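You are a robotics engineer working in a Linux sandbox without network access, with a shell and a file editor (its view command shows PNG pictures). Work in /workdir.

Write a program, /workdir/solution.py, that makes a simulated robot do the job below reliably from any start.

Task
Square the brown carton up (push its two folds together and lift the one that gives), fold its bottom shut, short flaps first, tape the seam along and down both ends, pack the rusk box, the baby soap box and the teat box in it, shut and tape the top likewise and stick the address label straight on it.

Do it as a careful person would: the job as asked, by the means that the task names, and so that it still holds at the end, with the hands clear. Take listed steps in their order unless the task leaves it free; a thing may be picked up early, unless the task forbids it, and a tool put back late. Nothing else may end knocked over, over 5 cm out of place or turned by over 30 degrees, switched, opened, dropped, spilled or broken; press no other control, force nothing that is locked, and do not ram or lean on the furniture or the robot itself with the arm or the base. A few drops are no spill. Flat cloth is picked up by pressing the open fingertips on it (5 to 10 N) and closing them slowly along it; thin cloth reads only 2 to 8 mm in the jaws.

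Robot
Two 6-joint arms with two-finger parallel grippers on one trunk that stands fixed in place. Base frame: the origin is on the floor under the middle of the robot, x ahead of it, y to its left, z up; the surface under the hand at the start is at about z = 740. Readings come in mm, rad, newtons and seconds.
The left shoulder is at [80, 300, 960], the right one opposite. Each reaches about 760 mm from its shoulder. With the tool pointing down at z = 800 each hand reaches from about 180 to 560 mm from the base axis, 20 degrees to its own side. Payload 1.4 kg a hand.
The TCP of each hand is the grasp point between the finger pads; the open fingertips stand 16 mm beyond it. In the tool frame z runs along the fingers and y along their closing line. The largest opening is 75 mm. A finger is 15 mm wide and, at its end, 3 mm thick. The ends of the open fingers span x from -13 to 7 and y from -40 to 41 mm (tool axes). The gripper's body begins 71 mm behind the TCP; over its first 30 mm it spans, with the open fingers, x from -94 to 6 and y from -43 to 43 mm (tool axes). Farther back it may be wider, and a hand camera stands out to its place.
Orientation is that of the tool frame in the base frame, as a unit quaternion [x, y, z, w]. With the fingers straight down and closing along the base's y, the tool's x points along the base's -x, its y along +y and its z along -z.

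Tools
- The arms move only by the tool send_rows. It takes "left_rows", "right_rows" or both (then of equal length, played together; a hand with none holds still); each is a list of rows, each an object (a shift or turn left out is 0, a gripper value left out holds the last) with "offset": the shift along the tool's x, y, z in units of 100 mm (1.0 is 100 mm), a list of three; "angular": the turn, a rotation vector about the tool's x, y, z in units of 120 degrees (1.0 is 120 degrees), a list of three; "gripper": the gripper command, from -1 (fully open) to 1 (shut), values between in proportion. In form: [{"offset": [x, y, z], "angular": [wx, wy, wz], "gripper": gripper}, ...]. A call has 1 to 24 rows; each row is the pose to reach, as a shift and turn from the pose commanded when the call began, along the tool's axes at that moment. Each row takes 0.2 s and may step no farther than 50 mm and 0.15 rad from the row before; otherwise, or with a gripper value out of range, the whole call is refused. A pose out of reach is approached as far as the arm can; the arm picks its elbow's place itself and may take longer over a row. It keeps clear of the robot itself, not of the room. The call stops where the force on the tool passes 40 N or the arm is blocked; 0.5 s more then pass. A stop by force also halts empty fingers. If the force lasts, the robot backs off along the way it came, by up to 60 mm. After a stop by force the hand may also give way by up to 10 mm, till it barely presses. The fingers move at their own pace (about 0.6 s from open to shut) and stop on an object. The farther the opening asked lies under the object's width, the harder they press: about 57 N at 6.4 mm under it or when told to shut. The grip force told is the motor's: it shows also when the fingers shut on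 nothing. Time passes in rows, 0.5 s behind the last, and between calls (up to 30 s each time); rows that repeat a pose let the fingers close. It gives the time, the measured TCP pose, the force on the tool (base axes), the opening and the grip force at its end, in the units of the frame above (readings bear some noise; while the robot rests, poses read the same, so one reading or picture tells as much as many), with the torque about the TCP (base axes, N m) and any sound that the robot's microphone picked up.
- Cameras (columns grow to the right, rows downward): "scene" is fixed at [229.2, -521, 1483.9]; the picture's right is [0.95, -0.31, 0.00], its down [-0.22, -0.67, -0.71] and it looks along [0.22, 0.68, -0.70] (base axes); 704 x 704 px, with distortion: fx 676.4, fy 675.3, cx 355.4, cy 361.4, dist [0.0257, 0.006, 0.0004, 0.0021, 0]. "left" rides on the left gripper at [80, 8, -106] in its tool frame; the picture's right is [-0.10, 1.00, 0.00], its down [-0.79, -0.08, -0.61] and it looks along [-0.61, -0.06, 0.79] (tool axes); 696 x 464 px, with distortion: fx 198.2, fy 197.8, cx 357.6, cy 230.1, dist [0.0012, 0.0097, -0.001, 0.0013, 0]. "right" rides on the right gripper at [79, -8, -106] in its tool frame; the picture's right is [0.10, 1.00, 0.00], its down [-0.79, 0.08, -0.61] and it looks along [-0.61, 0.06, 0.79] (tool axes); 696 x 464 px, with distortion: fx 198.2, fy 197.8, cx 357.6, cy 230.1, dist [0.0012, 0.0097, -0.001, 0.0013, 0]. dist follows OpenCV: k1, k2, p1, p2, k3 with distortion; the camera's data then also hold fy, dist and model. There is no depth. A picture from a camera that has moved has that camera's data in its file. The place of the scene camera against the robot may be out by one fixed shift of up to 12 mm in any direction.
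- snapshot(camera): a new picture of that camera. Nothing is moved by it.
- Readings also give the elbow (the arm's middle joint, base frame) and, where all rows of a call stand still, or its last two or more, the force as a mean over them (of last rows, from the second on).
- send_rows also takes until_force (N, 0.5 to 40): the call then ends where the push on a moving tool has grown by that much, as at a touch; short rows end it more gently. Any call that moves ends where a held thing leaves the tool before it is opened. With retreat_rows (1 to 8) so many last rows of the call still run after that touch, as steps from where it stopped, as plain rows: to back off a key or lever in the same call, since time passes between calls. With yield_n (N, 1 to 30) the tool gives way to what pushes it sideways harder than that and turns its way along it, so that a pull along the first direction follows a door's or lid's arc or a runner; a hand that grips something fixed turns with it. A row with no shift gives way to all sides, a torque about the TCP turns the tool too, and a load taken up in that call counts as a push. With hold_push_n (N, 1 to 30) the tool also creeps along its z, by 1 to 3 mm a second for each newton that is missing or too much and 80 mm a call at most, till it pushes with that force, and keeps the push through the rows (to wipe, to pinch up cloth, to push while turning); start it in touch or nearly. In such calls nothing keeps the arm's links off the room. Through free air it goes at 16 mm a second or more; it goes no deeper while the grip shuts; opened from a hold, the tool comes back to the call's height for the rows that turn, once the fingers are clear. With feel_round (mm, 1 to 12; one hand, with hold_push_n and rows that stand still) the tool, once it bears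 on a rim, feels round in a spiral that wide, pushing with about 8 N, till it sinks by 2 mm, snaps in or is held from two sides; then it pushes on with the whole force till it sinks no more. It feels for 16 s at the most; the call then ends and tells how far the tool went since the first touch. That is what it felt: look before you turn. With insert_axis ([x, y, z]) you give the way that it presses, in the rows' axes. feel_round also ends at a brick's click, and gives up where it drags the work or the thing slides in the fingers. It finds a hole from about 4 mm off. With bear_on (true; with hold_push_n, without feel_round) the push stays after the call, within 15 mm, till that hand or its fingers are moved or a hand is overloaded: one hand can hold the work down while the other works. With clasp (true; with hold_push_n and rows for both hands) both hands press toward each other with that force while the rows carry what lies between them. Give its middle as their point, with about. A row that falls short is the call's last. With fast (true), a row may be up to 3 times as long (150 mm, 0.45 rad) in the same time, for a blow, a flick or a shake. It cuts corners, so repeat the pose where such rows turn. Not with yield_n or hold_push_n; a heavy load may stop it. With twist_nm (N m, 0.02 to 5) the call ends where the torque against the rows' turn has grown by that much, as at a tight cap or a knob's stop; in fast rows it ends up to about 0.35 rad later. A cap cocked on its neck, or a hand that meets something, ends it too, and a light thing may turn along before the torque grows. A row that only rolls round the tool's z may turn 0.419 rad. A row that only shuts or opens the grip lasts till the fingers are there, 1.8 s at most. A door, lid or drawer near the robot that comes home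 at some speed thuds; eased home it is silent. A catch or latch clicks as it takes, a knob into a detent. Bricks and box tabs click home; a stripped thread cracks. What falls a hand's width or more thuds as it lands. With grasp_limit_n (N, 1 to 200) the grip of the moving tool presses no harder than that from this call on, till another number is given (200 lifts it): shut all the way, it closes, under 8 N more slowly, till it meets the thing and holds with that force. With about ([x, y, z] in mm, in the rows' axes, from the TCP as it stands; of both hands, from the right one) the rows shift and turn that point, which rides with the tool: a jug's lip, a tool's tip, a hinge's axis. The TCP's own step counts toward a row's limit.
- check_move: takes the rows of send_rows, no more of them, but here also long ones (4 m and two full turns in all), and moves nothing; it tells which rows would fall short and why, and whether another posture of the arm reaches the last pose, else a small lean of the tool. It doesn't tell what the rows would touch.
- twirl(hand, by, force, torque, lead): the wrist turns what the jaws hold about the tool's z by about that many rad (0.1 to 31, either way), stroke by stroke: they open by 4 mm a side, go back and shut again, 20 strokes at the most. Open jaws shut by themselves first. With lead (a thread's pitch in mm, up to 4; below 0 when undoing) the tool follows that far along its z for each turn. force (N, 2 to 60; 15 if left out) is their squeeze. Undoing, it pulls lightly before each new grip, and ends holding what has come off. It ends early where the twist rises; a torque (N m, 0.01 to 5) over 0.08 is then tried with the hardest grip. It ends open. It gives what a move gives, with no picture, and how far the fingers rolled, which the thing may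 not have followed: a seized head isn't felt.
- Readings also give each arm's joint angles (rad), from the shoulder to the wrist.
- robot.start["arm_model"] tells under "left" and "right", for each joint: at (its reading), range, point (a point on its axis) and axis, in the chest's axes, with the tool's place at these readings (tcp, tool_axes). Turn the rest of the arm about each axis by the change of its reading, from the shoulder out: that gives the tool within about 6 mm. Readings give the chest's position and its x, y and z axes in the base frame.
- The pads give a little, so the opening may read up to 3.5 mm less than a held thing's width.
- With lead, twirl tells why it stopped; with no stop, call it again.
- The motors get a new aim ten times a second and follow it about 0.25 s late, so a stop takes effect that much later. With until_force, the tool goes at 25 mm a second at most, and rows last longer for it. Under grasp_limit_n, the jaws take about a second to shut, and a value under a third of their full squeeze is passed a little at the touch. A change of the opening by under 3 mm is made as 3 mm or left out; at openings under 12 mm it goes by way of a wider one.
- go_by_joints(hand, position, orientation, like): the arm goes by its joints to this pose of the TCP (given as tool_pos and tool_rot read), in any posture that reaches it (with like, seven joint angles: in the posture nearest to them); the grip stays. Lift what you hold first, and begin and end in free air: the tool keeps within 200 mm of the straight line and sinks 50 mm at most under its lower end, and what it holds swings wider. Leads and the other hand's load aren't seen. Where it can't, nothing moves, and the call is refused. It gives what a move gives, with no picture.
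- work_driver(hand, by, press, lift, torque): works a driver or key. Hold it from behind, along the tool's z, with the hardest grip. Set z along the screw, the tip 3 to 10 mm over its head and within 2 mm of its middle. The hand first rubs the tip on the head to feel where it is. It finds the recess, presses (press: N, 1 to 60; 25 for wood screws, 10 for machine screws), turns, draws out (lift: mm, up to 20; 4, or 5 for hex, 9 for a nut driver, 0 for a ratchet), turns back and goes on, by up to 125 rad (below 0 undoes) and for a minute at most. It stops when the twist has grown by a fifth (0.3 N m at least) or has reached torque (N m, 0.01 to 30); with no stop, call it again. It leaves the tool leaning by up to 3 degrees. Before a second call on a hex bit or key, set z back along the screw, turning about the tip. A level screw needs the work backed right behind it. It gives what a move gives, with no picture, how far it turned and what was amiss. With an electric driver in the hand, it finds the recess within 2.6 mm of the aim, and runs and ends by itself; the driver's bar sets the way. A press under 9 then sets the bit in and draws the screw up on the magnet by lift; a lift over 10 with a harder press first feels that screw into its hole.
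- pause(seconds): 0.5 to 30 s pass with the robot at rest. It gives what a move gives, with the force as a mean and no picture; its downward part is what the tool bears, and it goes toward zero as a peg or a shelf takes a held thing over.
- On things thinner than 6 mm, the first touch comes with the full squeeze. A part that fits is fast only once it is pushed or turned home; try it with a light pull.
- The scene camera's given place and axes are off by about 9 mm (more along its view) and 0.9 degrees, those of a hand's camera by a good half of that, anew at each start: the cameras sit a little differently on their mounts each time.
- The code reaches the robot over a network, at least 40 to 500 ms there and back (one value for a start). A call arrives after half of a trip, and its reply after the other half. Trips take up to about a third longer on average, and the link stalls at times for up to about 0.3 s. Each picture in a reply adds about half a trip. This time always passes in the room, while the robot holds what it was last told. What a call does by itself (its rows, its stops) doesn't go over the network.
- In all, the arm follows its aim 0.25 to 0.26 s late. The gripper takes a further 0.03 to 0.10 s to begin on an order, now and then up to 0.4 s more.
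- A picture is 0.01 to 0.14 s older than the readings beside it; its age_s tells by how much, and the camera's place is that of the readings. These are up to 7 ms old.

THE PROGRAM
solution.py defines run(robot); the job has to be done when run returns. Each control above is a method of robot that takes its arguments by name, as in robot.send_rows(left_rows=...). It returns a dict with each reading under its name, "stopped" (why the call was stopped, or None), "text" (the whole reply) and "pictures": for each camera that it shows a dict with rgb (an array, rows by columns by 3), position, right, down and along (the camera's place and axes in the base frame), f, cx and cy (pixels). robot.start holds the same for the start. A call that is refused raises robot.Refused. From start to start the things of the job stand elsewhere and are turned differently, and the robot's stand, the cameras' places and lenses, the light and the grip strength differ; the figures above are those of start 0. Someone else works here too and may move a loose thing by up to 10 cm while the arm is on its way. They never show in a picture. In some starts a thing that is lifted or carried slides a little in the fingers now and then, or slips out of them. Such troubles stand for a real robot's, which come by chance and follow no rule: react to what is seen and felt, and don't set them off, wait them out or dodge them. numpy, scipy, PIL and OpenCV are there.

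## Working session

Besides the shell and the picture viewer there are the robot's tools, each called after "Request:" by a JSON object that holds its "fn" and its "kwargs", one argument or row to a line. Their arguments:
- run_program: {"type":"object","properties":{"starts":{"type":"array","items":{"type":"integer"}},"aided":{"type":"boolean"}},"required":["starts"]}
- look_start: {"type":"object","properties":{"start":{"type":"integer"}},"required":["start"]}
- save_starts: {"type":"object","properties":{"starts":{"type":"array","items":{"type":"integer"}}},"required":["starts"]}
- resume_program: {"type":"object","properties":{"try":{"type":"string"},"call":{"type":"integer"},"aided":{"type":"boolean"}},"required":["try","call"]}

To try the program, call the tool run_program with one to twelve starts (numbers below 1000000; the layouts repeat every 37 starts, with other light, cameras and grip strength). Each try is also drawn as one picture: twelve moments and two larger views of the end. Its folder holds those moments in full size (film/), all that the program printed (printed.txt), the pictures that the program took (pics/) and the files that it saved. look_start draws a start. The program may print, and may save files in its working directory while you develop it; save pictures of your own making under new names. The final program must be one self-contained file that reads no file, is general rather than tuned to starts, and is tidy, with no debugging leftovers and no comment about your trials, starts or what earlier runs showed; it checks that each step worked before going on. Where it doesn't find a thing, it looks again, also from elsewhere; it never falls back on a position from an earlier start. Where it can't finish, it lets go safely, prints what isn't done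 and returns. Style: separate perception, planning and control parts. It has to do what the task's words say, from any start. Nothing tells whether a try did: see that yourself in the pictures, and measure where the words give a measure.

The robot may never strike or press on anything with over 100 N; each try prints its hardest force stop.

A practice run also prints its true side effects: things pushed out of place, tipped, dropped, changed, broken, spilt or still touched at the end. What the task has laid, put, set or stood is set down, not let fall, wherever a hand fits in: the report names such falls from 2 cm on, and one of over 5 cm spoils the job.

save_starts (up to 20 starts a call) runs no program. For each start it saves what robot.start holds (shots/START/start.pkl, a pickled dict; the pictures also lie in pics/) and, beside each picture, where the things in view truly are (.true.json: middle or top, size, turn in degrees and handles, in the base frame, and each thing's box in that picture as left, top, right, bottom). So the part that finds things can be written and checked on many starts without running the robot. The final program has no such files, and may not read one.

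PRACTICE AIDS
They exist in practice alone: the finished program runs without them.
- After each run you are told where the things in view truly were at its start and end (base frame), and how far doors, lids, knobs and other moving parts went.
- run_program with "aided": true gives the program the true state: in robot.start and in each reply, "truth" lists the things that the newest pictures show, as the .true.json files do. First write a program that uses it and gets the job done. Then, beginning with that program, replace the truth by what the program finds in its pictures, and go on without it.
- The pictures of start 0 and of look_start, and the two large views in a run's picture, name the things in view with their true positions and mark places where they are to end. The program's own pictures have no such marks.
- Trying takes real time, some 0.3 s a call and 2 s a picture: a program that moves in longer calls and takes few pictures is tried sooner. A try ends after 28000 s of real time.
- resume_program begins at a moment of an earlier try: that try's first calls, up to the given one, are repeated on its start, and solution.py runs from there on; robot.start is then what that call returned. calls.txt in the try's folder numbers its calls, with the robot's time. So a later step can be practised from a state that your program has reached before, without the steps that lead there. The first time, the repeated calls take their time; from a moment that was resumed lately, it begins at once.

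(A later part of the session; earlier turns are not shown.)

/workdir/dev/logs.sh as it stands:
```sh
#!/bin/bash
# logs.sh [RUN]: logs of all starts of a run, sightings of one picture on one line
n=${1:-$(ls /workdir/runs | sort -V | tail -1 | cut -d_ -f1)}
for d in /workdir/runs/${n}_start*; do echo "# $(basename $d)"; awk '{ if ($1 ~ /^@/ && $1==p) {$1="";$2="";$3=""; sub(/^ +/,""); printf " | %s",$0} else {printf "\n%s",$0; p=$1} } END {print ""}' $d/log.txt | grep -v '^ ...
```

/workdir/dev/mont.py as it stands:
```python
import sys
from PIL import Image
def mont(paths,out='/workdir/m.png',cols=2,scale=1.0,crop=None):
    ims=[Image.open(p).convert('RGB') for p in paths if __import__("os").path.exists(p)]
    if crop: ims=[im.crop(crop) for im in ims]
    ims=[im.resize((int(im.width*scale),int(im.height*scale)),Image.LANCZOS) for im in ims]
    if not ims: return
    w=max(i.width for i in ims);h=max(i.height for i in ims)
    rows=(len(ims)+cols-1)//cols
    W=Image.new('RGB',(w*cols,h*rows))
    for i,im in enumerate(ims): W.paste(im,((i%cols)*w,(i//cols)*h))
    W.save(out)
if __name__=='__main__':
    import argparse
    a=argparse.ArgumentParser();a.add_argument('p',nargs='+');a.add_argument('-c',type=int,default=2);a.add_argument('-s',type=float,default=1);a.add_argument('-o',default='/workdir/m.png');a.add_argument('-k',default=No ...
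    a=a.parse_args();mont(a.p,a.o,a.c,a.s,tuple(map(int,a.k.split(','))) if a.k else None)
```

Request:
{"fn": "resume_program", "kwargs": {
  "try": "137_start821631",
  "call": 255,
  "aided": true
}}

```text
start 821631: the program ran to its end; ended at 591 s after 3 calls; force stops 0; side effects: carton back top is still touched; carton front top is still touched; picture: runs/140_start821631/film.png
truly, at the start (base frame, mm): brown carton middle [483.0, -65.0, 742.0], turned -89.0 degrees; rusk box middle [389.0, 172.0, 760.0], turned -94.0 degrees; brown carton inside top [439.0, -66.0, 818.0], turned -89.0 degrees; baby soap box middle [491.0, 170.0, 756.0], turned -90.0 degrees; teat box middle [482.0, 345.0, 760.0], turned 137.0 degrees; address label middle [620.0, 190.0, 815.0], turned -90.0 degrees; brown carton left bottom flap middle [398.0, -32.0, 748.0], turned to 0.0 degrees (shut 90.0, open 0.0); brown carton front bottom flap middle [394.0, -67.0, 742.0], turned to 0.0 degrees (shut 90.0, open 0.0); brown carton back bottom flap middle [397.0, -217.0, 751.0], turned to 0.0 degrees (shut 90.0, open 0.0); brown carton left wall middle [483.0, -30.0, 748.0], turned to 2.0 degrees (shut 90.0, open 0.0); brown carton right bottom flap middle [402.0, -252.0, 744.0], turned to -0.0 degrees (shut 90.0, open 0.0); brown carton back wall middle [486.0, -215.0, 751.0], turned to 178.0 degrees (shut 90.0, open 0.0); brown carton right wall middle [487.0, -250.0, 744.0], turned to 2.0 degrees (shut 90.0, open 0.0); brown carton left top flap middle [567.0, -28.0, 748.0], turned to 0.0 degrees (shut 90.0, open 0.0); brown carton front top flap middle [572.0, -63.0, 742.0], turned to 0.0 degrees (shut 90.0, open 0.0); label feeder middle [646.0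, 190.0, 777.0], turned -90.0 degrees
truly, at the end (base frame, mm): brown carton middle [363.0, -118.0, 792.0], turned -176.0 degrees; rusk box middle [389.0, 172.0, 760.0], turned -94.0 degrees; baby soap box middle [491.0, 170.0, 756.0], turned -90.0 degrees; teat box middle [482.0, 345.0, 760.0], turned 137.0 degrees; address label middle [620.0, 190.0, 815.0], turned -90.0 degrees; brown carton front top flap middle [362.0, -111.0, 881.0], turned to 10.9 degrees (shut 90.0, open 0.0); brown carton back top flap middle [348.0, 28.0, 880.0], turned to 11.2 degrees (shut 90.0, open 0.0); brown carton back wall middle [347.0, 35.0, 792.0], turned to 91.6 degrees (shut 90.0, open 0.0); brown carton right top flap middle [244.0, -50.0, 877.0], turned to 1.2 degrees (shut 90.0, open 0.0); brown carton left top flap middle [467.0, -33.0, 877.0], turned to -0.1 degrees (shut 90.0, open 0.0); brown carton right wall middle [243.0, -49.0, 792.0], turned to 88.4 degrees (shut 90.0, open 0.0); brown carton back bottom flap middle [350.0, -3.0, 742.0], turned to 90.2 degrees (shut 90.0, open 0.0); brown carton left wall middle [466.0, -33.0, 792.0], turned to 88.4 degrees (shut 90.0, open 0.0); brown carton right bottom flap middle [281.0, -46.0, 746.0], turned to 89.9 degrees (shut 90.0, open 0.0); brown carton left bottom flap middle [428.0, -37.0, 746.0], turned to 89.9 degrees (shut 90.0, open 0.0); blue tape gun middle [397.0, -434.0, 769.0], turned -95.0 degrees
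truly, parts that move: brown carton left bottom flap turns from 90 (shut) to 0 (open) degrees: 0 at the start, 0 to 89.9 on the way, 89.9 at the end; brown carton front bottom flap turns from 90 (shut) to 0 (open) degrees: 0 at the start, 0 to 90.2 on the way, 90.2 at the end; brown carton back bottom flap turns from 90 (shut) to 0 (open) degrees: 0 at the start, 0 to 90.2 on the way, 90.2 at the end; brown carton left wall turns from 90 (shut) to 0 (open) degrees: 2 at the start, 2 to 88.4 on the way, 88.4 at the end; brown carton right bottom flap turns from 90 (shut) to 0 (open) degrees: -0 at the start, -0 to 89.9 on the way, 89.9 at the end; brown carton back wall turns from 90 (shut) to 0 (open) degrees: 178 at the start, 91.6 to 178 on the way, 91.6 at the end; brown carton right wall turns from 90 (shut) to 0 (open) degrees: 2 at the start, 2 to 88.4 on the way, 88.4 at the end; brown carton left top flap turns from 90 (shut) to 0 (open) degrees: 0 at the start, -0.1 to 0 on the way, -0.1 at the end
```

Request:
{"fn": "resume_program", "kwargs": {
  "try": "137_start821631",
  "call": 256,
  "aided": true
}}

```text
start 821631: the program ran to its end; ended at 593 s after 3 calls; force stops 0; side effects: carton back top is still touched; carton front top is still touched; picture: runs/141_start821631/film.png
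truly, at the start (base frame, mm): brown carton middle [483.0, -65.0, 742.0], turned -89.0 degrees; rusk box middle [389.0, 172.0, 760.0], turned -94.0 degrees; brown carton inside top [439.0, -66.0, 818.0], turned -89.0 degrees; baby soap box middle [491.0, 170.0, 756.0], turned -90.0 degrees; teat box middle [482.0, 345.0, 760.0], turned 137.0 degrees; address label middle [620.0, 190.0, 815.0], turned -90.0 degrees; brown carton left bottom flap middle [398.0, -32.0, 748.0], turned to 0.0 degrees (shut 90.0, open 0.0); brown carton front bottom flap middle [394.0, -67.0, 742.0], turned to 0.0 degrees (shut 90.0, open 0.0); brown carton back bottom flap middle [397.0, -217.0, 751.0], turned to 0.0 degrees (shut 90.0, open 0.0); brown carton left wall middle [483.0, -30.0, 748.0], turned to 2.0 degrees (shut 90.0, open 0.0); brown carton right bottom flap middle [402.0, -252.0, 744.0], turned to -0.0 degrees (shut 90.0, open 0.0); brown carton back wall middle [486.0, -215.0, 751.0], turned to 178.0 degrees (shut 90.0, open 0.0); brown carton right wall middle [487.0, -250.0, 744.0], turned to 2.0 degrees (shut 90.0, open 0.0); brown carton left top flap middle [567.0, -28.0, 748.0], turned to 0.0 degrees (shut 90.0, open 0.0); brown carton front top flap middle [572.0, -63.0, 742.0], turned to 0.0 degrees (shut 90.0, open 0.0); label feeder middle [646.0, 190.0, 777.0], turned -90.0 degrees
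truly, at the end (base frame, mm): brown carton middle [363.0, -118.0, 792.0], turned -176.0 degrees; rusk box middle [389.0, 172.0, 760.0], turned -94.0 degrees; baby soap box middle [491.0, 170.0, 756.0], turned -90.0 degrees; teat box middle [482.0, 345.0, 760.0], turned 137.0 degrees; address label middle [620.0, 190.0, 815.0], turned -90.0 degrees; brown carton back top flap middle [349.0, 15.0, 875.0], turned to 32.3 degrees (shut 90.0, open 0.0); brown carton front top flap middle [361.0, -97.0, 875.0], turned to 33.1 degrees (shut 90.0, open 0.0); brown carton back wall middle [347.0, 35.0, 792.0], turned to 91.6 degrees (shut 90.0, open 0.0); brown carton left top flap middle [467.0, -33.0, 877.0], turned to -0.1 degrees (shut 90.0, open 0.0); brown carton right top flap middle [244.0, -50.0, 877.0], turned to 1.2 degrees (shut 90.0, open 0.0); brown carton back bottom flap middle [350.0, -3.0, 742.0], turned to 90.2 degrees (shut 90.0, open 0.0); brown carton left wall middle [466.0, -33.0, 792.0], turned to 88.4 degrees (shut 90.0, open 0.0); brown carton right wall middle [243.0, -49.0, 792.0], turned to 88.4 degrees (shut 90.0, open 0.0); brown carton left bottom flap middle [428.0, -37.0, 746.0], turned to 89.9 degrees (shut 90.0, open 0.0); label feeder middle [646.0, 190.0, 777.0], turned -90.0 degrees; blue tape gun middle [397.0, -434.0, 769.0], turned -95.0 degrees
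truly, parts that move: brown carton left bottom flap turns from 90 (shut) to 0 (open) degrees: 0 at the start, 0 to 89.9 on the way, 89.9 at the end; brown carton front bottom flap turns from 90 (shut) to 0 (open) degrees: 0 at the start, 0 to 90.2 on the way, 90.2 at the end; brown carton back bottom flap turns from 90 (shut) to 0 (open) degrees: 0 at the start, 0 to 90.2 on the way, 90.2 at the end; brown carton left wall turns from 90 (shut) to 0 (open) degrees: 2 at the start, 2 to 88.4 on the way, 88.4 at the end; brown carton right bottom flap turns from 90 (shut) to 0 (open) degrees: -0 at the start, -0 to -0 on the way, -0 at the end; brown carton back wall turns from 90 (shut) to 0 (open) degrees: 178 at the start, 91.6 to 178 on the way, 91.6 at the end; brown carton right wall turns from 90 (shut) to 0 (open) degrees: 2 at the start, 2 to 88.4 on the way, 88.4 at the end; brown carton left top flap turns from 90 (shut) to 0 (open) degrees: 0 at the start, -0.1 to 0 on the way, -0.1 at the end
```

```bash
cd /workdir && for n in 138 139 140 141; do dev/logs.sh $n; done; python3 dev/mont.py $(for n in 138 139 140 141; do for c in scene left right; do echo runs/${n}_start821631/k_$c.png; done; done) -c 3 -s .6
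```

```text
# 138_start821631
left tip [313,30,874] z [0.56, -0.8, -0.2]
right tip [323,-121,871] z [0.46, 0.86, -0.21]
brown carton [369,-118,853] 95.0 88 None
back wall [356,35,854] None None 91.6
front top flap [280,-125,853] None None 0.7
back top flap [268,28,854] None None 0.3
left wall [363,-44,965] None None 88.4
left top flap [278,-51,965] None None 0.0
right wall [362,-38,742] None None 88.4
right top flap [278,-46,742] None None 0.0
# 139_start821631
left tip [323,24,932] z [0.38, -0.83, -0.4]
right tip [330,-112,924] z [0.26, 0.87, -0.43]
brown carton [363,-118,792] -176.0 90 None
front top flap [362,-114,881] None None 6.1
back top flap [348,30,881] None None 7.1
right top flap [244,-50,877] None None 1.2
back wall [347,35,792] None None 91.6
left top flap [467,-33,877] None None -0.1
right wall [243,-49,792] None None 88.4
left wall [466,-33,792] None None 88.4
# 140_start821631
left tip [336,23,915] z [0.11, -0.85, -0.52]
right tip [345,-106,906] z [-0.0, 0.84, -0.54]
brown carton [363,-118,792] -176.0 90 None
front top flap [362,-111,881] None None 10.9
back top flap [348,28,880] None None 11.2
back wall [347,35,792] None None 91.6
right top flap [244,-50,877] None None 1.2
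left top flap [467,-33,877] None None -0.1
right wall [243,-49,792] None None 88.4
left wall [466,-33,792] None None 88.4
# 141_start821631
left tip [348,22,878] z [-0.2, -0.89, -0.4]
right tip [352,-103,861] z [-0.3, 0.82, -0.48]
brown carton [363,-118,792] -176.0 90 None
back top flap [349,15,875] None None 32.3
front top flap [361,-97,875] None None 33.1
back wall [347,35,792] None None 91.6
left top flap [467,-33,877] None None -0.1
right top flap [244,-50,877] None None 1.2
left wall [466,-33,792] None None 88.4
right wall [243,-49,792] None None 88.4
```

View /workdir/m.png

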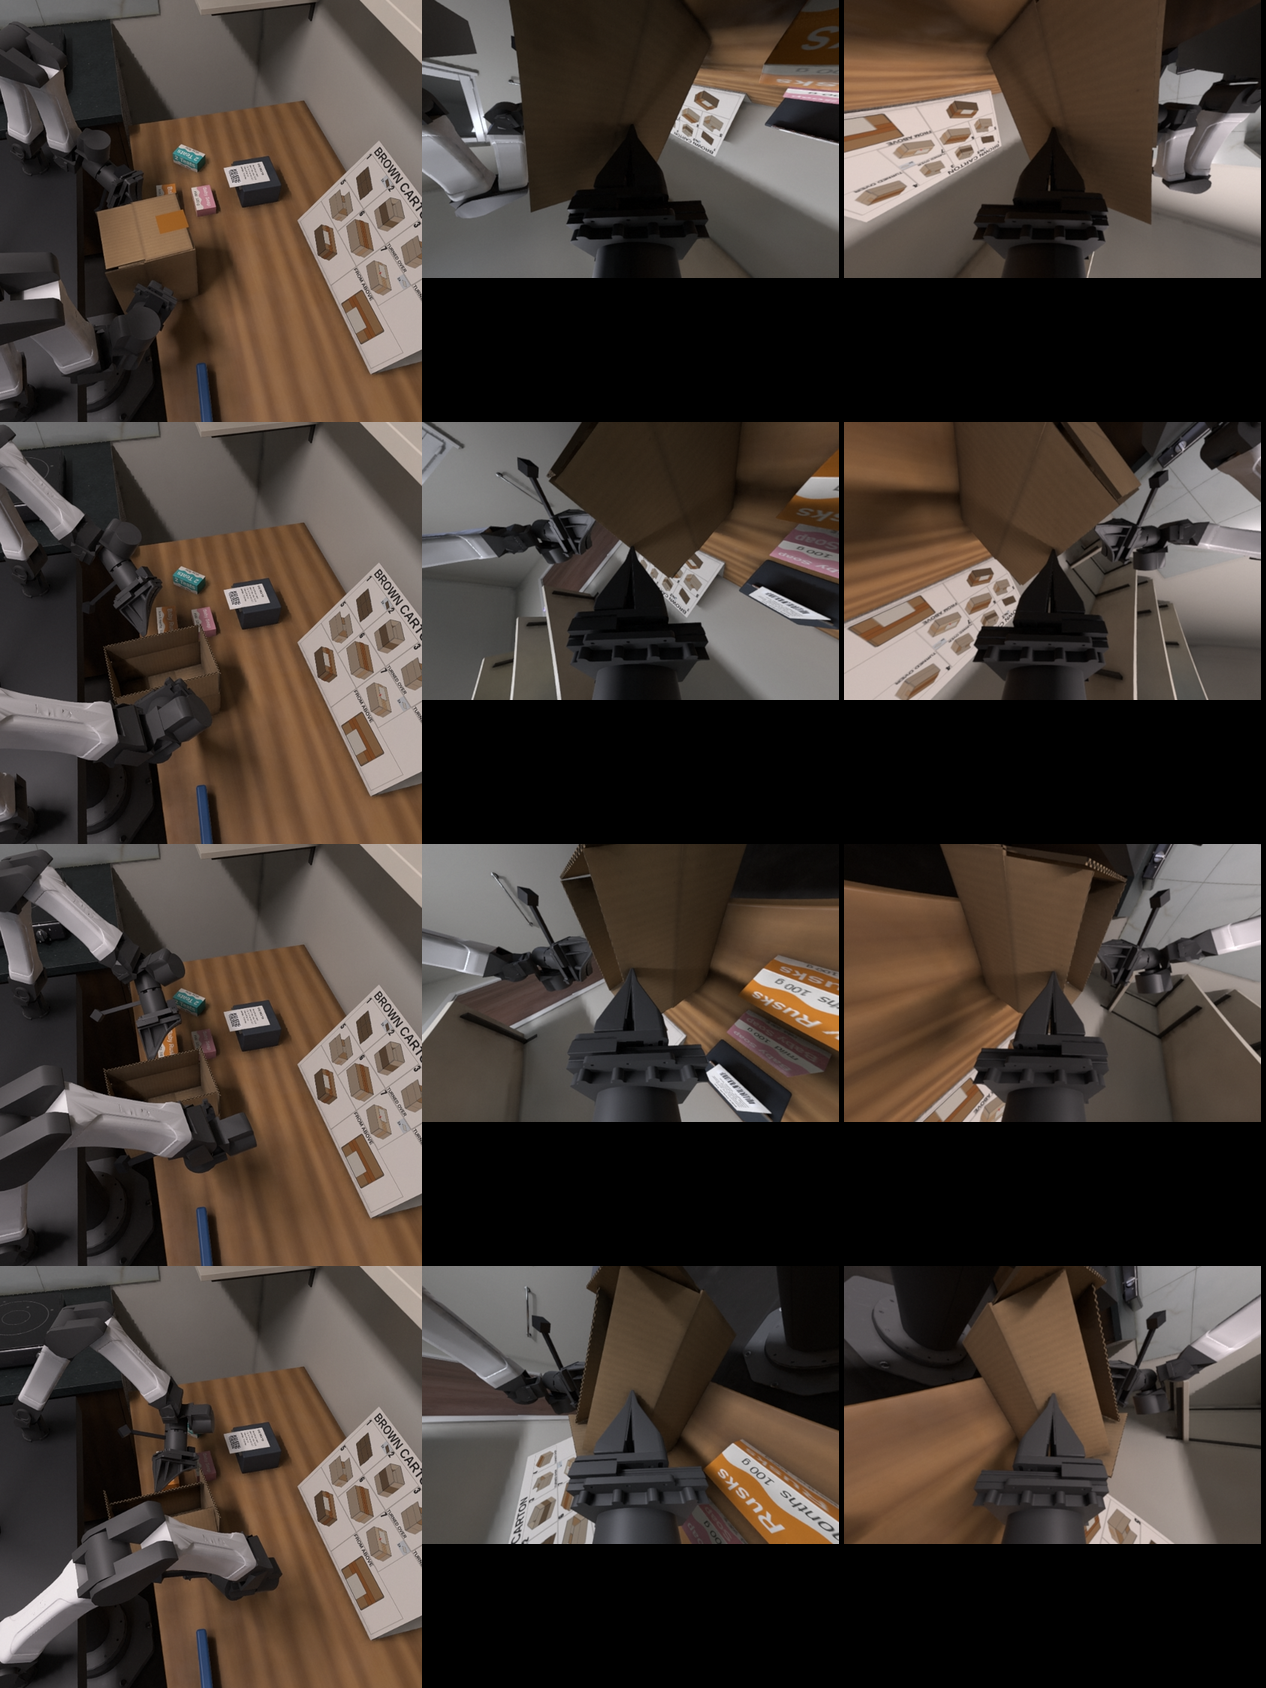

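```bash
cd /workdir && grep -l "clasp" runs/*/log.txt | sort -V | tail -30; f=$(grep -l "clasp" runs/*/log.txt | sort -V | tail -1); echo; for f in $(grep -l "clasp" runs/*/log.txt | sort -V | tail -3); do echo $f; grep -A1 clasp $f | cut -c1-190; done | head -90
```

```text
runs/095_start17/log.txt
runs/095_start18/log.txt
runs/095_start19/log.txt
runs/095_start21/log.txt
runs/095_start22/log.txt
runs/096_start14/log.txt
runs/096_start23/log.txt
runs/096_start26/log.txt
runs/096_start28/log.txt
runs/096_start33/log.txt
runs/100_start1/log.txt
runs/100_start14/log.txt
runs/100_start24/log.txt
runs/100_start27/log.txt
runs/100_start29/log.txt
runs/100_start31/log.txt
runs/100_start32/log.txt
runs/100_start35/log.txt
runs/100_start36/log.txt
runs/109_start3700/log.txt
runs/109_start22215/log.txt
runs/109_start25916/log.txt
runs/109_start29633/log.txt
runs/114_start407033/log.txt
runs/117_start592018/log.txt
runs/117_start712345/log.txt
runs/117_start934567/log.txt
runs/134_start575634/log.txt
runs/135_start575634/log.txt
runs/136_start575634/log.txt

runs/134_start575634/log.txt
[588] clasp -5 Le[15,9,-9]F[-4,-5,1] Re[-4,-19,-12]F[6,6,-1] bb=90 fb=90 lw=87 rb=90 d[13,2,0] -2.1deg t90
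     left wall[-99,5,0] right wall[125,-1,0] back wall[19,79,0] brown carton[8,-74,0]
[589] clasp -6 Le[18,10,-9]F[-5,-6,0] Re[-3,-23,-13]F[6,7,-1] bb=90 fb=90 lw=87 rb=90 d[15,2,0] -1.1deg t90
     left wall[-97,5,0] right wall[127,-1,0] back wall[20,79,0] brown carton[11,-75,0]
[590] clasp -6 Le[18,11,-14]F[-5,-5,3] Re[-3,-25,-16]F[-4,7,4] bb=90 fb=90 lw=87 rb=90 d[16,2,-4] -1.1deg t90
     left wall[-96,4,-4] right wall[128,0,-4] back wall[20,79,-6] brown carton[12,-75,-4]
[593] clasp -5 Le[7,12,-12]F[-1,-8,2] Re[5,-23,-16]F[-4,6,3] bb=90 fb=90 lw=87 rb=90 d[16,0,-3] -1.2deg t91
     left wall[-96,3,-1] right wall[127,-3,-6] back wall[21,77,-3] brown carton[11,-77,-4]
[596] clasp -5 Le[-4,13,-15]F[1,-7,2] Re[11,-19,-9]F[0,13,-3] bb=90 fb=90 lw=87 rb=90 d[16,-1,-2] -4.0deg t92
     left wall[-96,5,0] right wall[128,-8,-5] back wall[24,75,-2] brown carton[8,-78,-2]
[598] clasp -4 Le[-5,11,-12]F[2,-6,3] Re[6,-18,-12]F[-2,10,0] bb=90 fb=90 lw=87 rb=90 d[17,-1,-2] -9.0deg t94
     left wall[-95,7,0] right wall[128,-9,-4] back wall[25,75,-2] brown carton[8,-77,-2]
[600] clasp -4 Le[-6,8,-8]F[3,-6,2] Re[1,-18,-12]F[-2,10,0] bb=90 fb=90 lw=87 rb=90 d[17,-1,-2] -41.0deg t94
     left wall[-94,6,0] right wall[128,-9,-3] back wall[25,74,-2] brown carton[9,-78,-2]
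[602] clasp -4 Le[-6,8,-6]F[2,-7,1] Re[0,-17,-12]F[-1,9,1] bb=90 fb=90 lw=87 rb=90 d[16,-1,-1] 90.0deg t93
     left wall[-96,4,-1] right wall[128,-6,-1] back wall[22,75,0] brown carton[8,-77,-1]
[604] clasp -4 Le[-7,8,-3]F[2,-8,-1] Re[-3,-18,-6]F[-3,12,-4] bb=90 fb=90 lw=87 rb=90 d[-3,0,-1] 89.0deg t87
     left wall[-114,-5,-1] right wall[108,5,-2] back wall[-4,76,0] brown carton[-2,-77,-3]
--
[636] clasp -5 Le[1,6,-6]F[5,-13,-4] Re[7,-5,-3]F[0,6,0] bb=90 fb=90 rb=90 d[0,-76,-76] -89.6deg t87
     right wall[112,7,0] back wall[0,79,0] brown carton[0,-75,1]
[637] clasp -5 Le[3,9,-10]F[4,-13,-3] Re[10,-8,-3]F[1,11,-2] bb=90 fb=90 rb=90 d[0,-77,-72] -88.6deg t87
     right wall[112,8,2] back wall[0,79,0] brown carton[0,-75,5]
[638] clasp -5 Le[3,11,-14]F[2,-11,-1] Re[10,-8,-6]F[-1,8,1] bb=90 fb=90 rb=90 d[4,0,21] -12.6deg t90
     right wall[120,2,2] back wall[10,79,3] brown carton[4,-75,4]
[640] clasp -5 Le[3,10,-14]F[2,-10,-1] Re[13,-9,-8]F[-6,1,5] bb=90 fb=90 rb=90 d[6,-26,65] -50.0deg t89
     right wall[120,4,2] back wall[10,78,3] brown carton[6,-75,7]
[642] clasp -4 Le[1,11,-15]F[-1,-7,2] Re[7,-10,-9]F[-1,10,0] bb=90 fb=90 rb=90 d[6,1,4] 0.0deg t91
     right wall[121,0,3] back wall[13,77,6] brown carton[6,-75,4]
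[644] clasp -5 Le[-1,8,-12]F[1,-7,3] Re[3,-10,-13]F[-1,7,2] bb=90 fb=90 rb=90 d[7,1,6] 0.0deg t90
     right wall[122,1,2] back wall[12,78,7] brown carton[7,-76,6]
[646] clasp -5 Le[-3,7,-11]F[1,-8,2] Re[-4,-11,-12]F[0,6,3] bb=90 fb=90 rb=90 d[5,1,8] 0.0deg t90
     right wall[120,0,5] back wall[11,77,8] brown carton[5,-76,8]
[648] clasp -4 Le[-3,7,-8]F[1,-9,1] Re[-4,-11,-8]F[0,10,-1] bb=90 fb=90 rb=90 d[4,1,-1] 0.0deg t90
     right wall[119,0,-1] back wall[10,78,-1] brown carton[4,-76,-1]
runs/135_start575634/log.txt
[705] clasp -6 Le[6,13,-5]F[3,-9,-3] Re[7,-9,-5]F[0,5,1] bb=90 fb=90 lb=90 lw=88 d[-4,1,-74] 0.5deg t90
     left wall[109,1,-74] right wall[-116,0,-74] back wall[-6,77,-74] brown carton[-1,-76,-74]
[707] clasp -8 Le[8,16,-5]F[4,-11,-4] Re[9,-12,-5]F[0,7,0] bb=90 bt=4 fb=90 lb=90 lw=88 d[-1,1,-74] 0.5deg t90
     left wall[111,2,-74] right wall[-113,0,-74] back wall[-3,77,-74] brown carton[2,-77,-74]
[708] clasp -8 Le[8,19,-12]F[0,-9,0] Re[10,-13,-10]F[-4,3,3] bb=90 bt=5 fb=90 lb=90 lw=88 d[-2,1,-80] 1.5deg t91
     left wall[110,4,-82] right wall[-114,-2,-80] back wall[-5,78,-82] brown carton[2,-76,-80]
[710] clasp -8 Le[9,20,-14]F[-2,-7,2] Re[11,-14,-9]F[-2,7,2] bb=90 bt=5 fb=90 lb=90 lw=88 d[-1,0,-82] 0.5deg t92
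     left wall[111,1,-82] right wall[-113,-1,-80] back wall[-4,76,-84] brown carton[2,-77,-78]
[712] clasp -8 Le[11,20,-14]F[-4,-5,4] Re[11,-14,-10]F[-2,7,2] bb=90 bt=6 fb=90 lb=90 lw=88 d[0,0,-82] -0.5deg t92
     left wall[112,0,-84] right wall[-112,1,-82] back wall[-2,76,-86] brown carton[1,-77,-80]
[716] clasp -7 Le[6,20,-17]F[-2,-6,3] Re[14,-13,-8]F[-3,7,2] bb=90 bt=6 fb=90 lb=90 lw=88 d[3,-1,-80] 0.4deg t92
     left wall[115,-1,-80] right wall[-109,-1,-81] back wall[1,77,-82] brown carton[5,-78,-78]
[718] clasp -6 Le[-1,21,-19]F[-1,-8,3] Re[9,-11,-13]F[-2,7,3] bb=90 bt=6 fb=90 ft=3 lb=90 lw=88 d[25,1,-76] -2.0deg t91
     left wall[130,-2,-39] right wall[-81,4,-114] back wall[25,78,-77] brown carton[25,-76,-76]
[720] clasp -6 Le[-5,17,-13]F[0,-8,1] Re[5,-11,-13]F[-1,9,1] bb=90 bt=6 fb=90 ft=3 lb=90 lw=88 d[44,1,-62] -1.0deg t91
     left wall[130,0,9] right wall[-42,2,-133] back wall[44,77,-63] brown carton[45,-77,-60]
[722] clasp -6 Le[-4,14,-10]F[0,-9,1] Re[0,-10,-13]F[0,8,2] bb=90 bt=6 fb=90 ft=4 lb=90 lw=88 d[58,1,-45] 0.0deg t90
     left wall[120,1,49] right wall[-3,2,-139] back wall[57,78,-46] brown carton[59,-75,-44]
[724] clasp -31 Le[0,-13,35]F[-3,0,-13] Re[1,12,34]F[-2,0,-13] bb=90 bt=11 fb=90 ft=11 lb=90 lw=88 d[84,-6,-14] -8.0deg t90
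     left wall[84,-20,97] right wall[84,8,-125] back wall[84,70,-6] brown carton[84,-82,-22]
runs/136_start575634/log.txt
[730] clasp -6 Le[2,14,-10]F[0,-6,1] Re[0,-14,-8]F[0,7,0] bb=90 fb=90 lb=90 lw=88 d[0,2,0] -0.1deg t90
     left wall[-111,2,0] right wall[112,2,0] back wall[2,79,0] brown carton[-2,-75,0]
[732] clasp -7 Le[1,18,-10]F[0,-7,0] Re[-1,-17,-8]F[1,8,-2] bb=90 fb=90 lb=90 lw=88 d[0,2,0] -0.1deg t90
     left wall[-111,2,0] right wall[112,2,0] back wall[2,79,0] brown carton[-2,-75,0]
[733] clasp -7 Le[3,20,-15]F[0,-8,2] Re[0,-19,-16]F[0,6,4] bb=90 fb=90 lb=90 lw=88 d[-1,3,7] -0.1deg t89
     left wall[-113,2,7] right wall[111,3,7] back wall[1,80,6] brown carton[-2,-74,8]
[738] clasp -6 Le[-5,19,-15]F[1,-9,0] Re[4,-19,-14]F[-1,9,1] bb=90 fb=90 lb=90 lw=88 d[-1,2,5] 0.0deg t88
     left wall[-113,2,5] right wall[111,2,5] back wall[1,78,2] brown carton[-4,-75,8]
[739] clasp -6 Le[-6,19,-13]F[1,-13,-5] Re[3,-16,-9]F[-1,11,-2] bb=90 fb=90 lb=90 lw=88 d[-1,2,-1] 0.0deg t90
     left wall[-113,2,-1] right wall[110,3,-1] back wall[0,79,-1] brown carton[-3,-75,-1]
```

```bash
cd /workdir && cat dev/lib.py | head -30; cat src/b_arm.py; for s in 833577 969015; do echo $s; grep -n "" runs/137_start$s/calls.txt | awk '{print $1,$2,substr($4,1,2)}' | sed 's/^[0-9]*://' | awk 'NR>=215 && NR<=360 {printf "%s%s ", ($3=="sn"? "["$1"]" : ($3=="se"? "." : $3)), ""}'; echo; done
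```

```text
import glob
for _f in sorted(glob.glob('/workdir/src/[a-h]_*.py')): exec(compile(open(_f).read(),_f,'exec'))
np.set_printoptions(precision=1,suppress=True,linewidth=200)
def clear(hand,T,blocks,other=None,opening=0,oo=0,load=None,ignore=()):
    o=OTHER[hand];To=other if other is not None else pose((250,420*SIDE[o],1000),down(0))
    b=hand_balls(opening);b=b if load is None else np.vstack([b,load])
    c=Clearance(hand,b,{k:v for k,v in blocks.items() if k not in ignore},arm_balls(o,joints(o,To),hand_balls(oo)))
    d=c(joints(hand,T))[0];i=d.argmin();return round(float(d[i])),c.names[i]
# --------------------------------------------------------------- arm model

HANDS = LEFT, RIGHT = "left", "right"
SIDE = {LEFT: 1, RIGHT: -1}
OTHER = {LEFT: RIGHT, RIGHT: LEFT}
UPPER_ARM, FOREARM, WRIST, HAND, HAND_OFFSET, SHOULDER_OFFSET = 264.0, 252.2, 74.0, 166.3, 44.0, 20.0
ELBOW_BEND = 0.2404
JOINT_LOW = np.array([-2.583, -1.536, ELBOW_BEND, -1.536, 0.035, -2.059])
JOINT_HIGH = np.array([3.019, 2.059, 3.054, 1.536, 3.107, 2.059])
EASY_LOW = np.array([-1.6, -0.25, 0.68, -1.36, 0.21, -1.88])      # free of the limits and of the robot's own body
EASY_HIGH = np.array([1.25, 1.88, 2.4, 1.36, 2.93, 1.88])
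JOINT_STIFFNESS = np.array([300, 300, 300, 14, 14.5, 12.0])     # N m per rad


def arm_base(hand):
    return np.array([60.0, 300.0 * SIDE[hand], 960.0])


def joints(hand, T):
    """Joint angles for a tool pose; beyond the reach the elbow reads under its limit."""
    side, x, z = SIDE[hand], T[:3, 0], T[:3, 2]
    wrist = T[:3, 3] - HAND * z - HAND_OFFSET * x - arm_base(hand)
    azimuth = np.arctan2(wrist[1], wrist[0])
    out = np.array([np.cos(azimuth), np.sin(azimuth), 0.0])
    across = np.array([-out[1], out[0], 0.0])
    pitch = (np.arctan2(z @ out, z[2]) + 1.07) % (2 * np.pi) - 1.07
    link = np.sin(pitch) * out + np.cos(pitch) * Z
    span = wrist - WRIST * link - SHOULDER_OFFSET * out
    length = np.linalg.norm(span)
    elbow = np.arccos(np.clip((length ** 2 - UPPER_ARM ** 2 - FOREARM ** 2) / (2 * UPPER_ARM * FOREARM), -1, 1))
    shoulder = np.arctan2(span @ out, span[2]) - np.arctan2(FOREARM * np.sin(elbow), UPPER_ARM + FOREARM * np.cos(elbow))
    elbow += ELBOW_BEND - max(0.0, length - UPPER_ARM - FOREARM) / 100
    x0 = np.cross(across, link)
    roll = np.arctan2(x @ np.cross(z, x0), x @ x0)
    return np.array([-side * azimuth, shoulder, elbow, pitch - shoulder - elbow,
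                     np.pi / 2 + side * np.arcsin(np.clip(z @ across, -1, 1)), -side * roll])


def chain(hand, q):
    """Tool poses, joint axes and points on these axes for rows of joint angles."""
    q, side = np.asarray(q, float)[..., None], SIDE[hand]
    azimuth, yaw, roll = -side * q[..., 0, :], side * (q[..., 4, :] - np.pi / 2), -side * q[..., 5, :]
    out = np.cos(azimuth) * X + np.sin(azimuth) * Y
    across = np.cos(azimuth) * Y - np.sin(azimuth) * X
    upper, fore, link = (np.sin(a) * out + np.cos(a) * Z for a in (
        q[..., 1, :], q[..., 1, :] + q[..., 2, :] - ELBOW_BEND, q[..., 1:4, :].sum(-2)))
    base = arm_base(hand) + 0 * out
    shoulder = base + SHOULDER_OFFSET * out
    elbow = shoulder + UPPER_ARM * upper
    wrist = elbow + FOREARM * fore
    hub = wrist + WRIST * link
    z = np.cos(yaw) * link + np.sin(yaw) * across
    x0 = np.cross(across, link)
    x = np.cos(roll) * x0 + np.sin(roll) * np.cross(z, x0)
    T = np.zeros(out.shape[:-1] + (4, 4))
    T[..., :3, :] = np.stack([x, np.cross(z, x), z, hub + HAND * z + HAND_OFFSET * x], -1)
    T[..., 3, 3] = 1
    axes = np.stack([0 * out - side * Z, across, across, across, -side * x0, -side * z], -2)
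    return T, axes, np.stack([base, shoulder, elbow, wrist, hub, hub], -2)


def tool_pose(hand, q):
    return chain(hand, q)[0]


def leeway(hand, T):
    """The least room (rad) that a joint has left in this pose; below 0 it is out of reach."""
    q = joints(hand, T)
    return min((q - JOINT_LOW).min(), (JOINT_HIGH - q).min())


def is_easy(hand, T):
    q = joints(hand, T)
    return ((EASY_LOW < q) & (q < EASY_HIGH)).all()


def tipped_outward(hand, T):
    """The pose with the fingers tipped ever farther away from the shoulder."""
    across = np.cross(T[:3, 3] - arm_base(hand), Z)
    return (pose(T[:3, 3], rot(across, deg) @ T[:3, :3]) for deg in range(0, 45, 2))


def eased(hand, T):
    """The pose, tipped outward as far as the arm's reach asks."""
    return next((E for E in tipped_outward(hand, T) if leeway(hand, E) > 0.15), T)


def jacobian(hand, q, point):
    """Metres that a point of the tool moves for each rad of each joint (6 x 3)."""
    _, axes, points = chain(hand, q)
    return np.cross(axes, np.asarray(point, float) - points) / 1000


def wind_up(hand, q, loads):
    """How far the joints' aims must lie beyond q for the tool to exert loads [(force, point)]."""
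    return sum((jacobian(hand, q, p) @ np.asarray(f, float) for f, p in loads), np.zeros(6)) / JOINT_STIFFNESS


class Calibration:
    """How an arm truly differs from its readings: the joints' offsets, a shift of its base, a shift and turn of its camera."""

    SPREAD = np.array([0.5, 0.6, 0.8, 3.5, 2, 2, 2, 2, 2, 3.5, 3.5, 3.5, 0.35, 0.35, 0.35])

    def __init__(self, hand, errors=np.zeros(15)):
        self.hand, self.errors, self.offsets = hand, errors, np.radians(errors[:6])
        home = pose(arm_base(hand) + 220 * X, down())
        self.shift = errors[6:9] + (home - tool_pose(hand, joints(hand, home) + self.offsets))[:3, 3]

    def nudged(self, change):
        return Calibration(self.hand, self.errors + change)

    def true(self, reading):
        return moved(tool_pose(self.hand, joints(self.hand, reading) + self.offsets), self.shift)

    def camera(self, reading, given):
        return self.true(reading) @ inv(reading) @ given @ nudged(np.eye(4), self.errors[9:])

    def command(self, T):
        """What to command for the true pose T; at a joint's limit only the fingertips' place is made good."""
        for T in tipped_outward(self.hand, T):
            q = joints(self.hand, moved(T, -self.shift)) - self.offsets
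            if q[2] > ELBOW_BEND + 0.15:
                break
        for _ in range(8):
            command = tool_pose(self.hand, np.clip(q, JOINT_LOW + 0.02, JOINT_HIGH - 0.02))
            miss = tip_of(T) - tip_of(self.true(command))
            if np.linalg.norm(miss) < 0.2:
                break
            q = joints(self.hand, moved(command, miss))
        if np.linalg.norm(miss) > 8:
            raise Trouble(f"out of the {self.hand} arm's reach")
        return command


def hand_balls(opening):
    """The hand as rows of x, y, z and radius in the tool frame."""
    balls = []
    for z, thick, x0 in ((15, 1.5, -8), (5, 3.5, -13), (-10, 6.5, -20), (-25, 12, -33), (-40, 18, -52), (-55, 24, -78)):
        for x in np.linspace(x0, 7, 2 if z > -20 else 4):
            balls += [(x, side * (opening / 2 + y), z, 0) for side in (-1, 1) for y in (0, thick)]
    balls += [(x, y, z, 0) for z in (-71, -101) for x in np.linspace(-94, 6, 5) for y in np.linspace(-50, 50, 5)]
    balls += [(-44, 0, z, 35) for z in (-120, -145, -170)] + [(x, 0, x / 6 - 125, 6) for x in (10, 35, 60)]
    return np.array(balls + [(84, 0, -112, 20)], float)


def arm_balls(hand, q, tool_balls):
    """Centres (rows of q x balls x 3) and radii of the balls that cover a hand and its arm."""
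    T, axes, points = chain(hand, np.atleast_2d(q))
    wrist_motor = points[:, None, 4] + 53 * SIDE[hand] * axes[:, None, 4]
    elbow_housing = 0.85 * points[:, None, 2] + 0.15 * points[:, None, 3]
    centres = [tool_balls[:, :3] @ T[:, :3, :3].transpose(0, 2, 1) + T[:, None, :3, 3], wrist_motor, elbow_housing]
    radii = [tool_balls[:, 3], [36, 85]]
    for joint, radius, parts in ((1, 45, np.linspace(0.4, 1, 5)), (2, 40, np.linspace(0.3, 1, 6)), (3, 40, np.linspace(0, 1, 3))):
        a, b = points[:, None, joint], points[:, None, joint + 1]
        centres.append(a + (b - a) * parts[:, None])
        radii.append(np.full(len(parts), radius))
    return np.concatenate(centres, 1), np.concatenate(radii)
833577
[215] . . [218] . . [221] . . [224] . . . . . . . . . . . . . . [239] . [241] . . [244] . . . . . . . . . . . . . . . [260] . [262] . . [265] . [267] . . [270] . [272] . [274] . [276] . [278] . [280] . [282] . [284] . . [287] . [289] . [291] . [293] . [295] . . . [299] . . [302] . . . . . . . [310] . [312] . . [315] . [317] . . [320] . . . [324] . [326] . . [329] . . [332] . [334] . [336] . . . . . . . . . . . . . [350] . . [353] . . [356] . [358] . [360] 
969015
[215] . [217] . . [220] . . [223] . . [226] . . . . . . . . . . . . . . [241] . [243] . . [246] . . . . . . . . . . . . . . . [262] . . [265] . [267] . [269] . . [272] . . [275] . [277] . [279] . . . . . [285] . . [288] . . [291] . [293] . . [296] . [298] . [300] . [302] . [304] . [306] . [308] . [310] . [312] . [314] . [316] . . [319] . . [322] . [324] . [326] . [328] . [330] . [332] . . . . . [338] . [340] . [342] . [344] . [346] . . [349] . . [352] . [354] . [356] . [358] . [360] 
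```

```bash
cd /workdir && cat src/c_room.py
```

```text
# -------------------------------------------- room model and path planning

TABLE = 740.0
HALF_LENGTH, HALF_WIDTH, HALF_HEIGHT, CARD, FLAP = 110.0, 75.0, 50.5, 3.5, 76.0
SIDES = {"near short": -X, "far short": X, "near long": -Y, "far long": Y}
GOODS = {"rusk box": (125, 55, 40), "baby soap box": (85, 55, 32), "teat box": (90, 48, 40)}
THINGS = (*GOODS, "label", "gun", "carton")
SIZES = {**GOODS, "gun": (307, 125, 58), "label": (114, 76, 0.2), "stuck label": (114, 76, 0.2)}
FEEDER = (118, 120, 75)


def load_balls(name, grip):
    """A carried thing as rows of x, y, z and radius in the tool frame; grip is the hand's pose in the thing's frame."""
    if name == "label":
        balls = [(6, 0, -27, 45), (32, 0, -42, 40)]
    elif name == "gun":
        balls = [(x, -17, 0, 17) for x in np.linspace(-137, -20, 6)] + [(141.5, -50.5, z, 12) for z in (-14, 0, 14)]
        outline = [*circle((38, 11, 0), 52)[::2, :2], (38, 11), (130, -25), (90, -40)]
        balls += [(x, y, z, 0) for x, y in outline for z in (-27, 27)] + [(-40, -25, -27, 0), (-40, 15, -27, 0)]
    else:
        balls = np.array([(x, y, -1, 0) for x in (-1, 0, 1) for y in (-1, 1)]) * (*GOODS[name], 0) / 2
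    return np.array([(*app(inv(grip), ball[:3]), ball[3]) for ball in balls])


def block(T, size):
    return T, np.asarray(size, float) / 2


# The fixed parts of the workplace, in the frame of the label as it waits on its feeder.
FITTINGS = {"instructions": block(pose((194, -295, 57), rot(Y, 28)), (4, 500, 300)),
            "worktop": block(pose((-640, 590, 0)), (640, 600, 180)),
            "corner shelf": block(pose((100, 600, 225)), (360, 420, 50)),
            "shelves": block(pose((100, 0, 900)), (360, 1800, 600))}
TABLE_EDGE = -320


def flap_frame(C, side, deg, end=1):
    """A flap's frame: x along its hinge, y to its free edge, z out of its outer face."""
    n = SIDES[side]
    half, inset = (HALF_LENGTH, CARD) if n[0] else (HALF_WIDTH, 0)
    y, z = end * Z * cosd(deg) - n * sind(deg), n * cosd(deg) + end * Z * sind(deg)
    return C @ pose(n * (half + CARD / 2) + Z * end * (HALF_HEIGHT - inset), frame(z, np.cross(y, z)))


def lying_pose(F, deg):
    """The carton on its front wall, opened by deg; F lies under that wall's middle, with x toward the top."""
    return F @ pose((0, -HALF_WIDTH * cosd(deg), CARD + HALF_WIDTH * sind(deg)), frame(-X, -Y))


def shadow(T):
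    """The level frame on the table under a pose."""
    return pose((*T[:2, 3], TABLE), rot(Z, heading(T[:3, 0])))


class Carton:
    """The erected carton: x along its length, z out of the end that is being worked on."""

    def __init__(self, T, other_end_open, skew=0.0):
        self.pose = T
        self.skew = skew        # how far the short walls are turned clockwise from square
        self.flaps = dict.fromkeys(SIDES, 0.0)
        self.creased = {}       # the angles that bent flaps spring back to
        self.other_end_open, self.taped = other_end_open, False

    def bend(self, side, deg):
        self.flaps[side] = min(deg, 90)
        self.creased[side] = max(self.creased.get(side, 0), 0.52 * deg)

    def let_spring(self):
        """Long flaps that nothing holds do not stay down."""
        self.flaps.update({side: min(self.flaps[side], 50) for side in ("near long", "far long")})

    def squared_about(self, side):
        """The pose of a square carton that shares this wall."""
        wall, turn = SIDES[side] * (HALF_LENGTH, HALF_WIDTH, 0), rot(Z, -self.skew)
        return self.pose @ (pose(wall, turn) @ pose(-wall) if "short" in side else pose(turn @ wall - wall))

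    def nudged(self, change):
        """A copy with changes to its pose (six numbers), its skew and its four flaps."""
        other = copy.copy(self)
        other.pose, other.skew = nudged(self.pose, change), self.skew + change[6]
        other.flaps = {side: deg + more for (side, deg), more in zip(self.flaps.items(), change[7:])}
        return other

    def panels(self):
        """Each wall and each flap as a thin block."""
        panels = []
        for side, n in SIDES.items():
            C = self.squared_about(side)
            distance, half = (HALF_LENGTH, HALF_WIDTH) if n[0] else (HALF_WIDTH, HALF_LENGTH)
            panels.append(block(C @ pose(n * (distance + CARD / 2), frame(n, Z)), (2 * HALF_HEIGHT, 2 * half, CARD)))
            for F in flap_frame(C, side, self.flaps[side]), flap_frame(C, side, 0 if self.other_end_open else 90, -1):
                panels.append(block(F @ pose(Y * FLAP / 2), (2 * half - 8 * abs(n[0]), FLAP, CARD)))
        return panels

    def blocks(self):
        below = FLAP if self.other_end_open else CARD
        half = HALF_LENGTH + HALF_WIDTH * abs(sind(self.skew)) + CARD, HALF_WIDTH * cosd(self.skew) + CARD, HALF_HEIGHT
        parts = {"carton": block(self.pose @ pose(-Z * below / 2), 2 * np.array(half) + Z * below)}
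        for side, deg in self.flaps.items():
            width = 2 * (HALF_WIDTH if SIDES[side][0] else HALF_LENGTH)
            parts[side] = block(flap_frame(self.squared_about(side), side, deg) @ pose(Y * FLAP / 2), (width, FLAP, CARD))
        return parts


class Room:
    """What stands in the arms' way, as blocks (pose, half size) by name."""

    def __init__(self):
        self.things = {"table": block(pose((500, 0, TABLE - 50)), (2000, 2000, 100)),
                       "stand": block(pose((45, 0, 820)), (246, 866, 80)),
                       "mast": block(pose((-62, 0, 1200)), (80, 80, 700))}
        self.carton = None

    def place(self, name, T):
        if name == "carton":
            self.carton.pose = T
        else:
            self.things[name] = block(T, SIZES[name])
        if name == "label":
            self.things["feeder"] = block(T @ pose((26, 0, -38)), FEEDER)

    def furnish(self):
        self.things.update({part: (self.things["label"][0] @ at, half) for part, (at, half) in FITTINGS.items()})

    def lay_out(self, name, F):
        """Notes a thing as it lies before the work, at the frame F on the table."""
        if name == "carton":
            self.carton = Carton(lying_pose(F, 2), True, 88)
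        else:
            self.place(name, raised(F, FEEDER[2] if name == "label" else SIZES[name][2] / 2))

    def take_out(self, name):
        if name == "carton":
            self.carton = None
        for part in (name, "feeder") if name == "label" else (name,):
            self.things.pop(part, None)

    def blocks(self, but=()):
        blocks = {**self.things, **(self.carton.blocks() if self.carton and "carton" not in but else {})}
        return {name: b for name, b in blocks.items() if name not in but}


class Obstacles:
    """Tells for points how far they are from each of some blocks."""

    def __init__(self, blocks):
        frames = np.array([inv(T) for T, _ in blocks.values()], np.float32)
        self.axes = frames[:, :3, :3].reshape(-1, 3).T
        self.origins = frames[:, :3, 3].ravel()
        self.halves = np.array([half for _, half in blocks.values()], np.float32).ravel()

    def __call__(self, points):
        beyond = np.abs(points.astype(np.float32) @ self.axes + self.origins) - self.halves
        a, b, c = beyond[:, 0::3], beyond[:, 1::3], beyond[:, 2::3]
        inside = np.minimum(np.maximum(np.maximum(a, b), c), 0)
        return np.sqrt(np.maximum(a, 0) ** 2 + np.maximum(b, 0) ** 2 + np.maximum(c, 0) ** 2) + inside


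class Clearance:
    """Distances of one arm, with what it holds, from each block and from the other arm."""

    def __init__(self, hand, tool_balls, blocks, other_arm):
        self.hand, self.tool_balls, self.obstacles, self.other_arm = hand, tool_balls, Obstacles(blocks), other_arm
        self.names = [*blocks, "other arm"]
        self.wanted = np.array([22] * len(blocks) + [40])       # the distances to keep in free air

    def __call__(self, q):
        centres, radii = arm_balls(self.hand, q, self.tool_balls)
        flat = centres.reshape(-1, 3)
        to_arm = (cdist(flat, self.other_arm[0][0]) - self.other_arm[1]).min(1) - 10
        return (np.c_[self.obstacles(flat), to_arm].reshape(len(centres), len(radii), -1) - radii[:, None]).min(1)


def margin(hand, poses, blocks, load=(), opening=20):
    """The least room (mm) that these poses of a hand leave to the blocks and to the joints' limits."""
    centres, radii = arm_balls(hand, [joints(hand, T) for T in poses], np.array([*hand_balls(opening), *load]))
    room = Obstacles(blocks)(centres.reshape(-1, 3)).min(1).reshape(len(poses), -1) - radii
    return min(room.min(), 120 * min(leeway(hand, T) for T in poses))


LATTICE = np.mgrid[-1:1:9j, -1:1:9j, -1:1:7j].reshape(3, -1).T


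def distance(one, blocks):
    """How far one block is from the nearest of the others."""
    return Obstacles(blocks)(app(one[0], LATTICE * one[1])).min()


JOINT_WEIGHT = np.array([450, 450, 380, 240, 180, 110.0])       # mm of motion per rad
RANDOM = np.random.default_rng(0)


def stride(hand, A, B):
    return np.linalg.norm((joints(hand, A) - joints(hand, B)) * JOINT_WEIGHT)


def plan_path(clearance, start, goal, tries=500):
    """Joint waypoints from start to goal that keep the wanted distance from everything, less near the ends."""
    ends = np.array([start, goal])
    at_ends = clearance(ends) - 1.5

    def length(a, b):
        return np.linalg.norm((a - b) * JOINT_WEIGHT, axis=-1)

    def free(a, b):
        line = np.linspace(a, b, int(length(a, b) / 18) + 2)
        need = np.minimum(clearance.wanted, (at_ends[:, None] + 0.12 * length(line, ends[:, None])[..., None]).min(0))
        return all((clearance(line[i::4]) >= need[i::4]).all() for i in range(min(4, len(line))))

    if free(start, goal):
        return [start, goal]
    trees = [[[start]], [[goal]]]
    for i in range(tries):
        grown, met = trees[i % 2], trees[1 - i % 2]
        aim = start + (goal - start) * RANDOM.random() + RANDOM.normal(size=6) * (60 + i / 2) / JOINT_WEIGHT
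        aim = np.clip(aim, np.minimum(ends.min(0), EASY_LOW - 0.1), np.maximum(ends.max(0), EASY_HIGH + 0.1))
        branch = min(grown, key=lambda path: length(path[-1], aim))
        step = branch[-1] + (aim - branch[-1]) * min(1, RANDOM.uniform(40, 200) / length(branch[-1], aim))
        if not free(branch[-1], step):
            continue
        grown.append(branch + [step])
        nearest = min(met, key=lambda path: length(path[-1], step))
        if free(step, nearest[-1]):
            path = grown[-1] + nearest[::-1]
            return shortened(path[::-1] if i % 2 else path, free)
    raise Trouble(f"no free way for the {clearance.hand} arm")


def shortened(path, free):
    kept, i = [path[0]], 0
    while i < len(path) - 1:
        i = next(j for j in range(len(path) - 1, i, -1) if j == i + 1 or free(path[i], path[j]))
        kept.append(path[i])
    return kept
```

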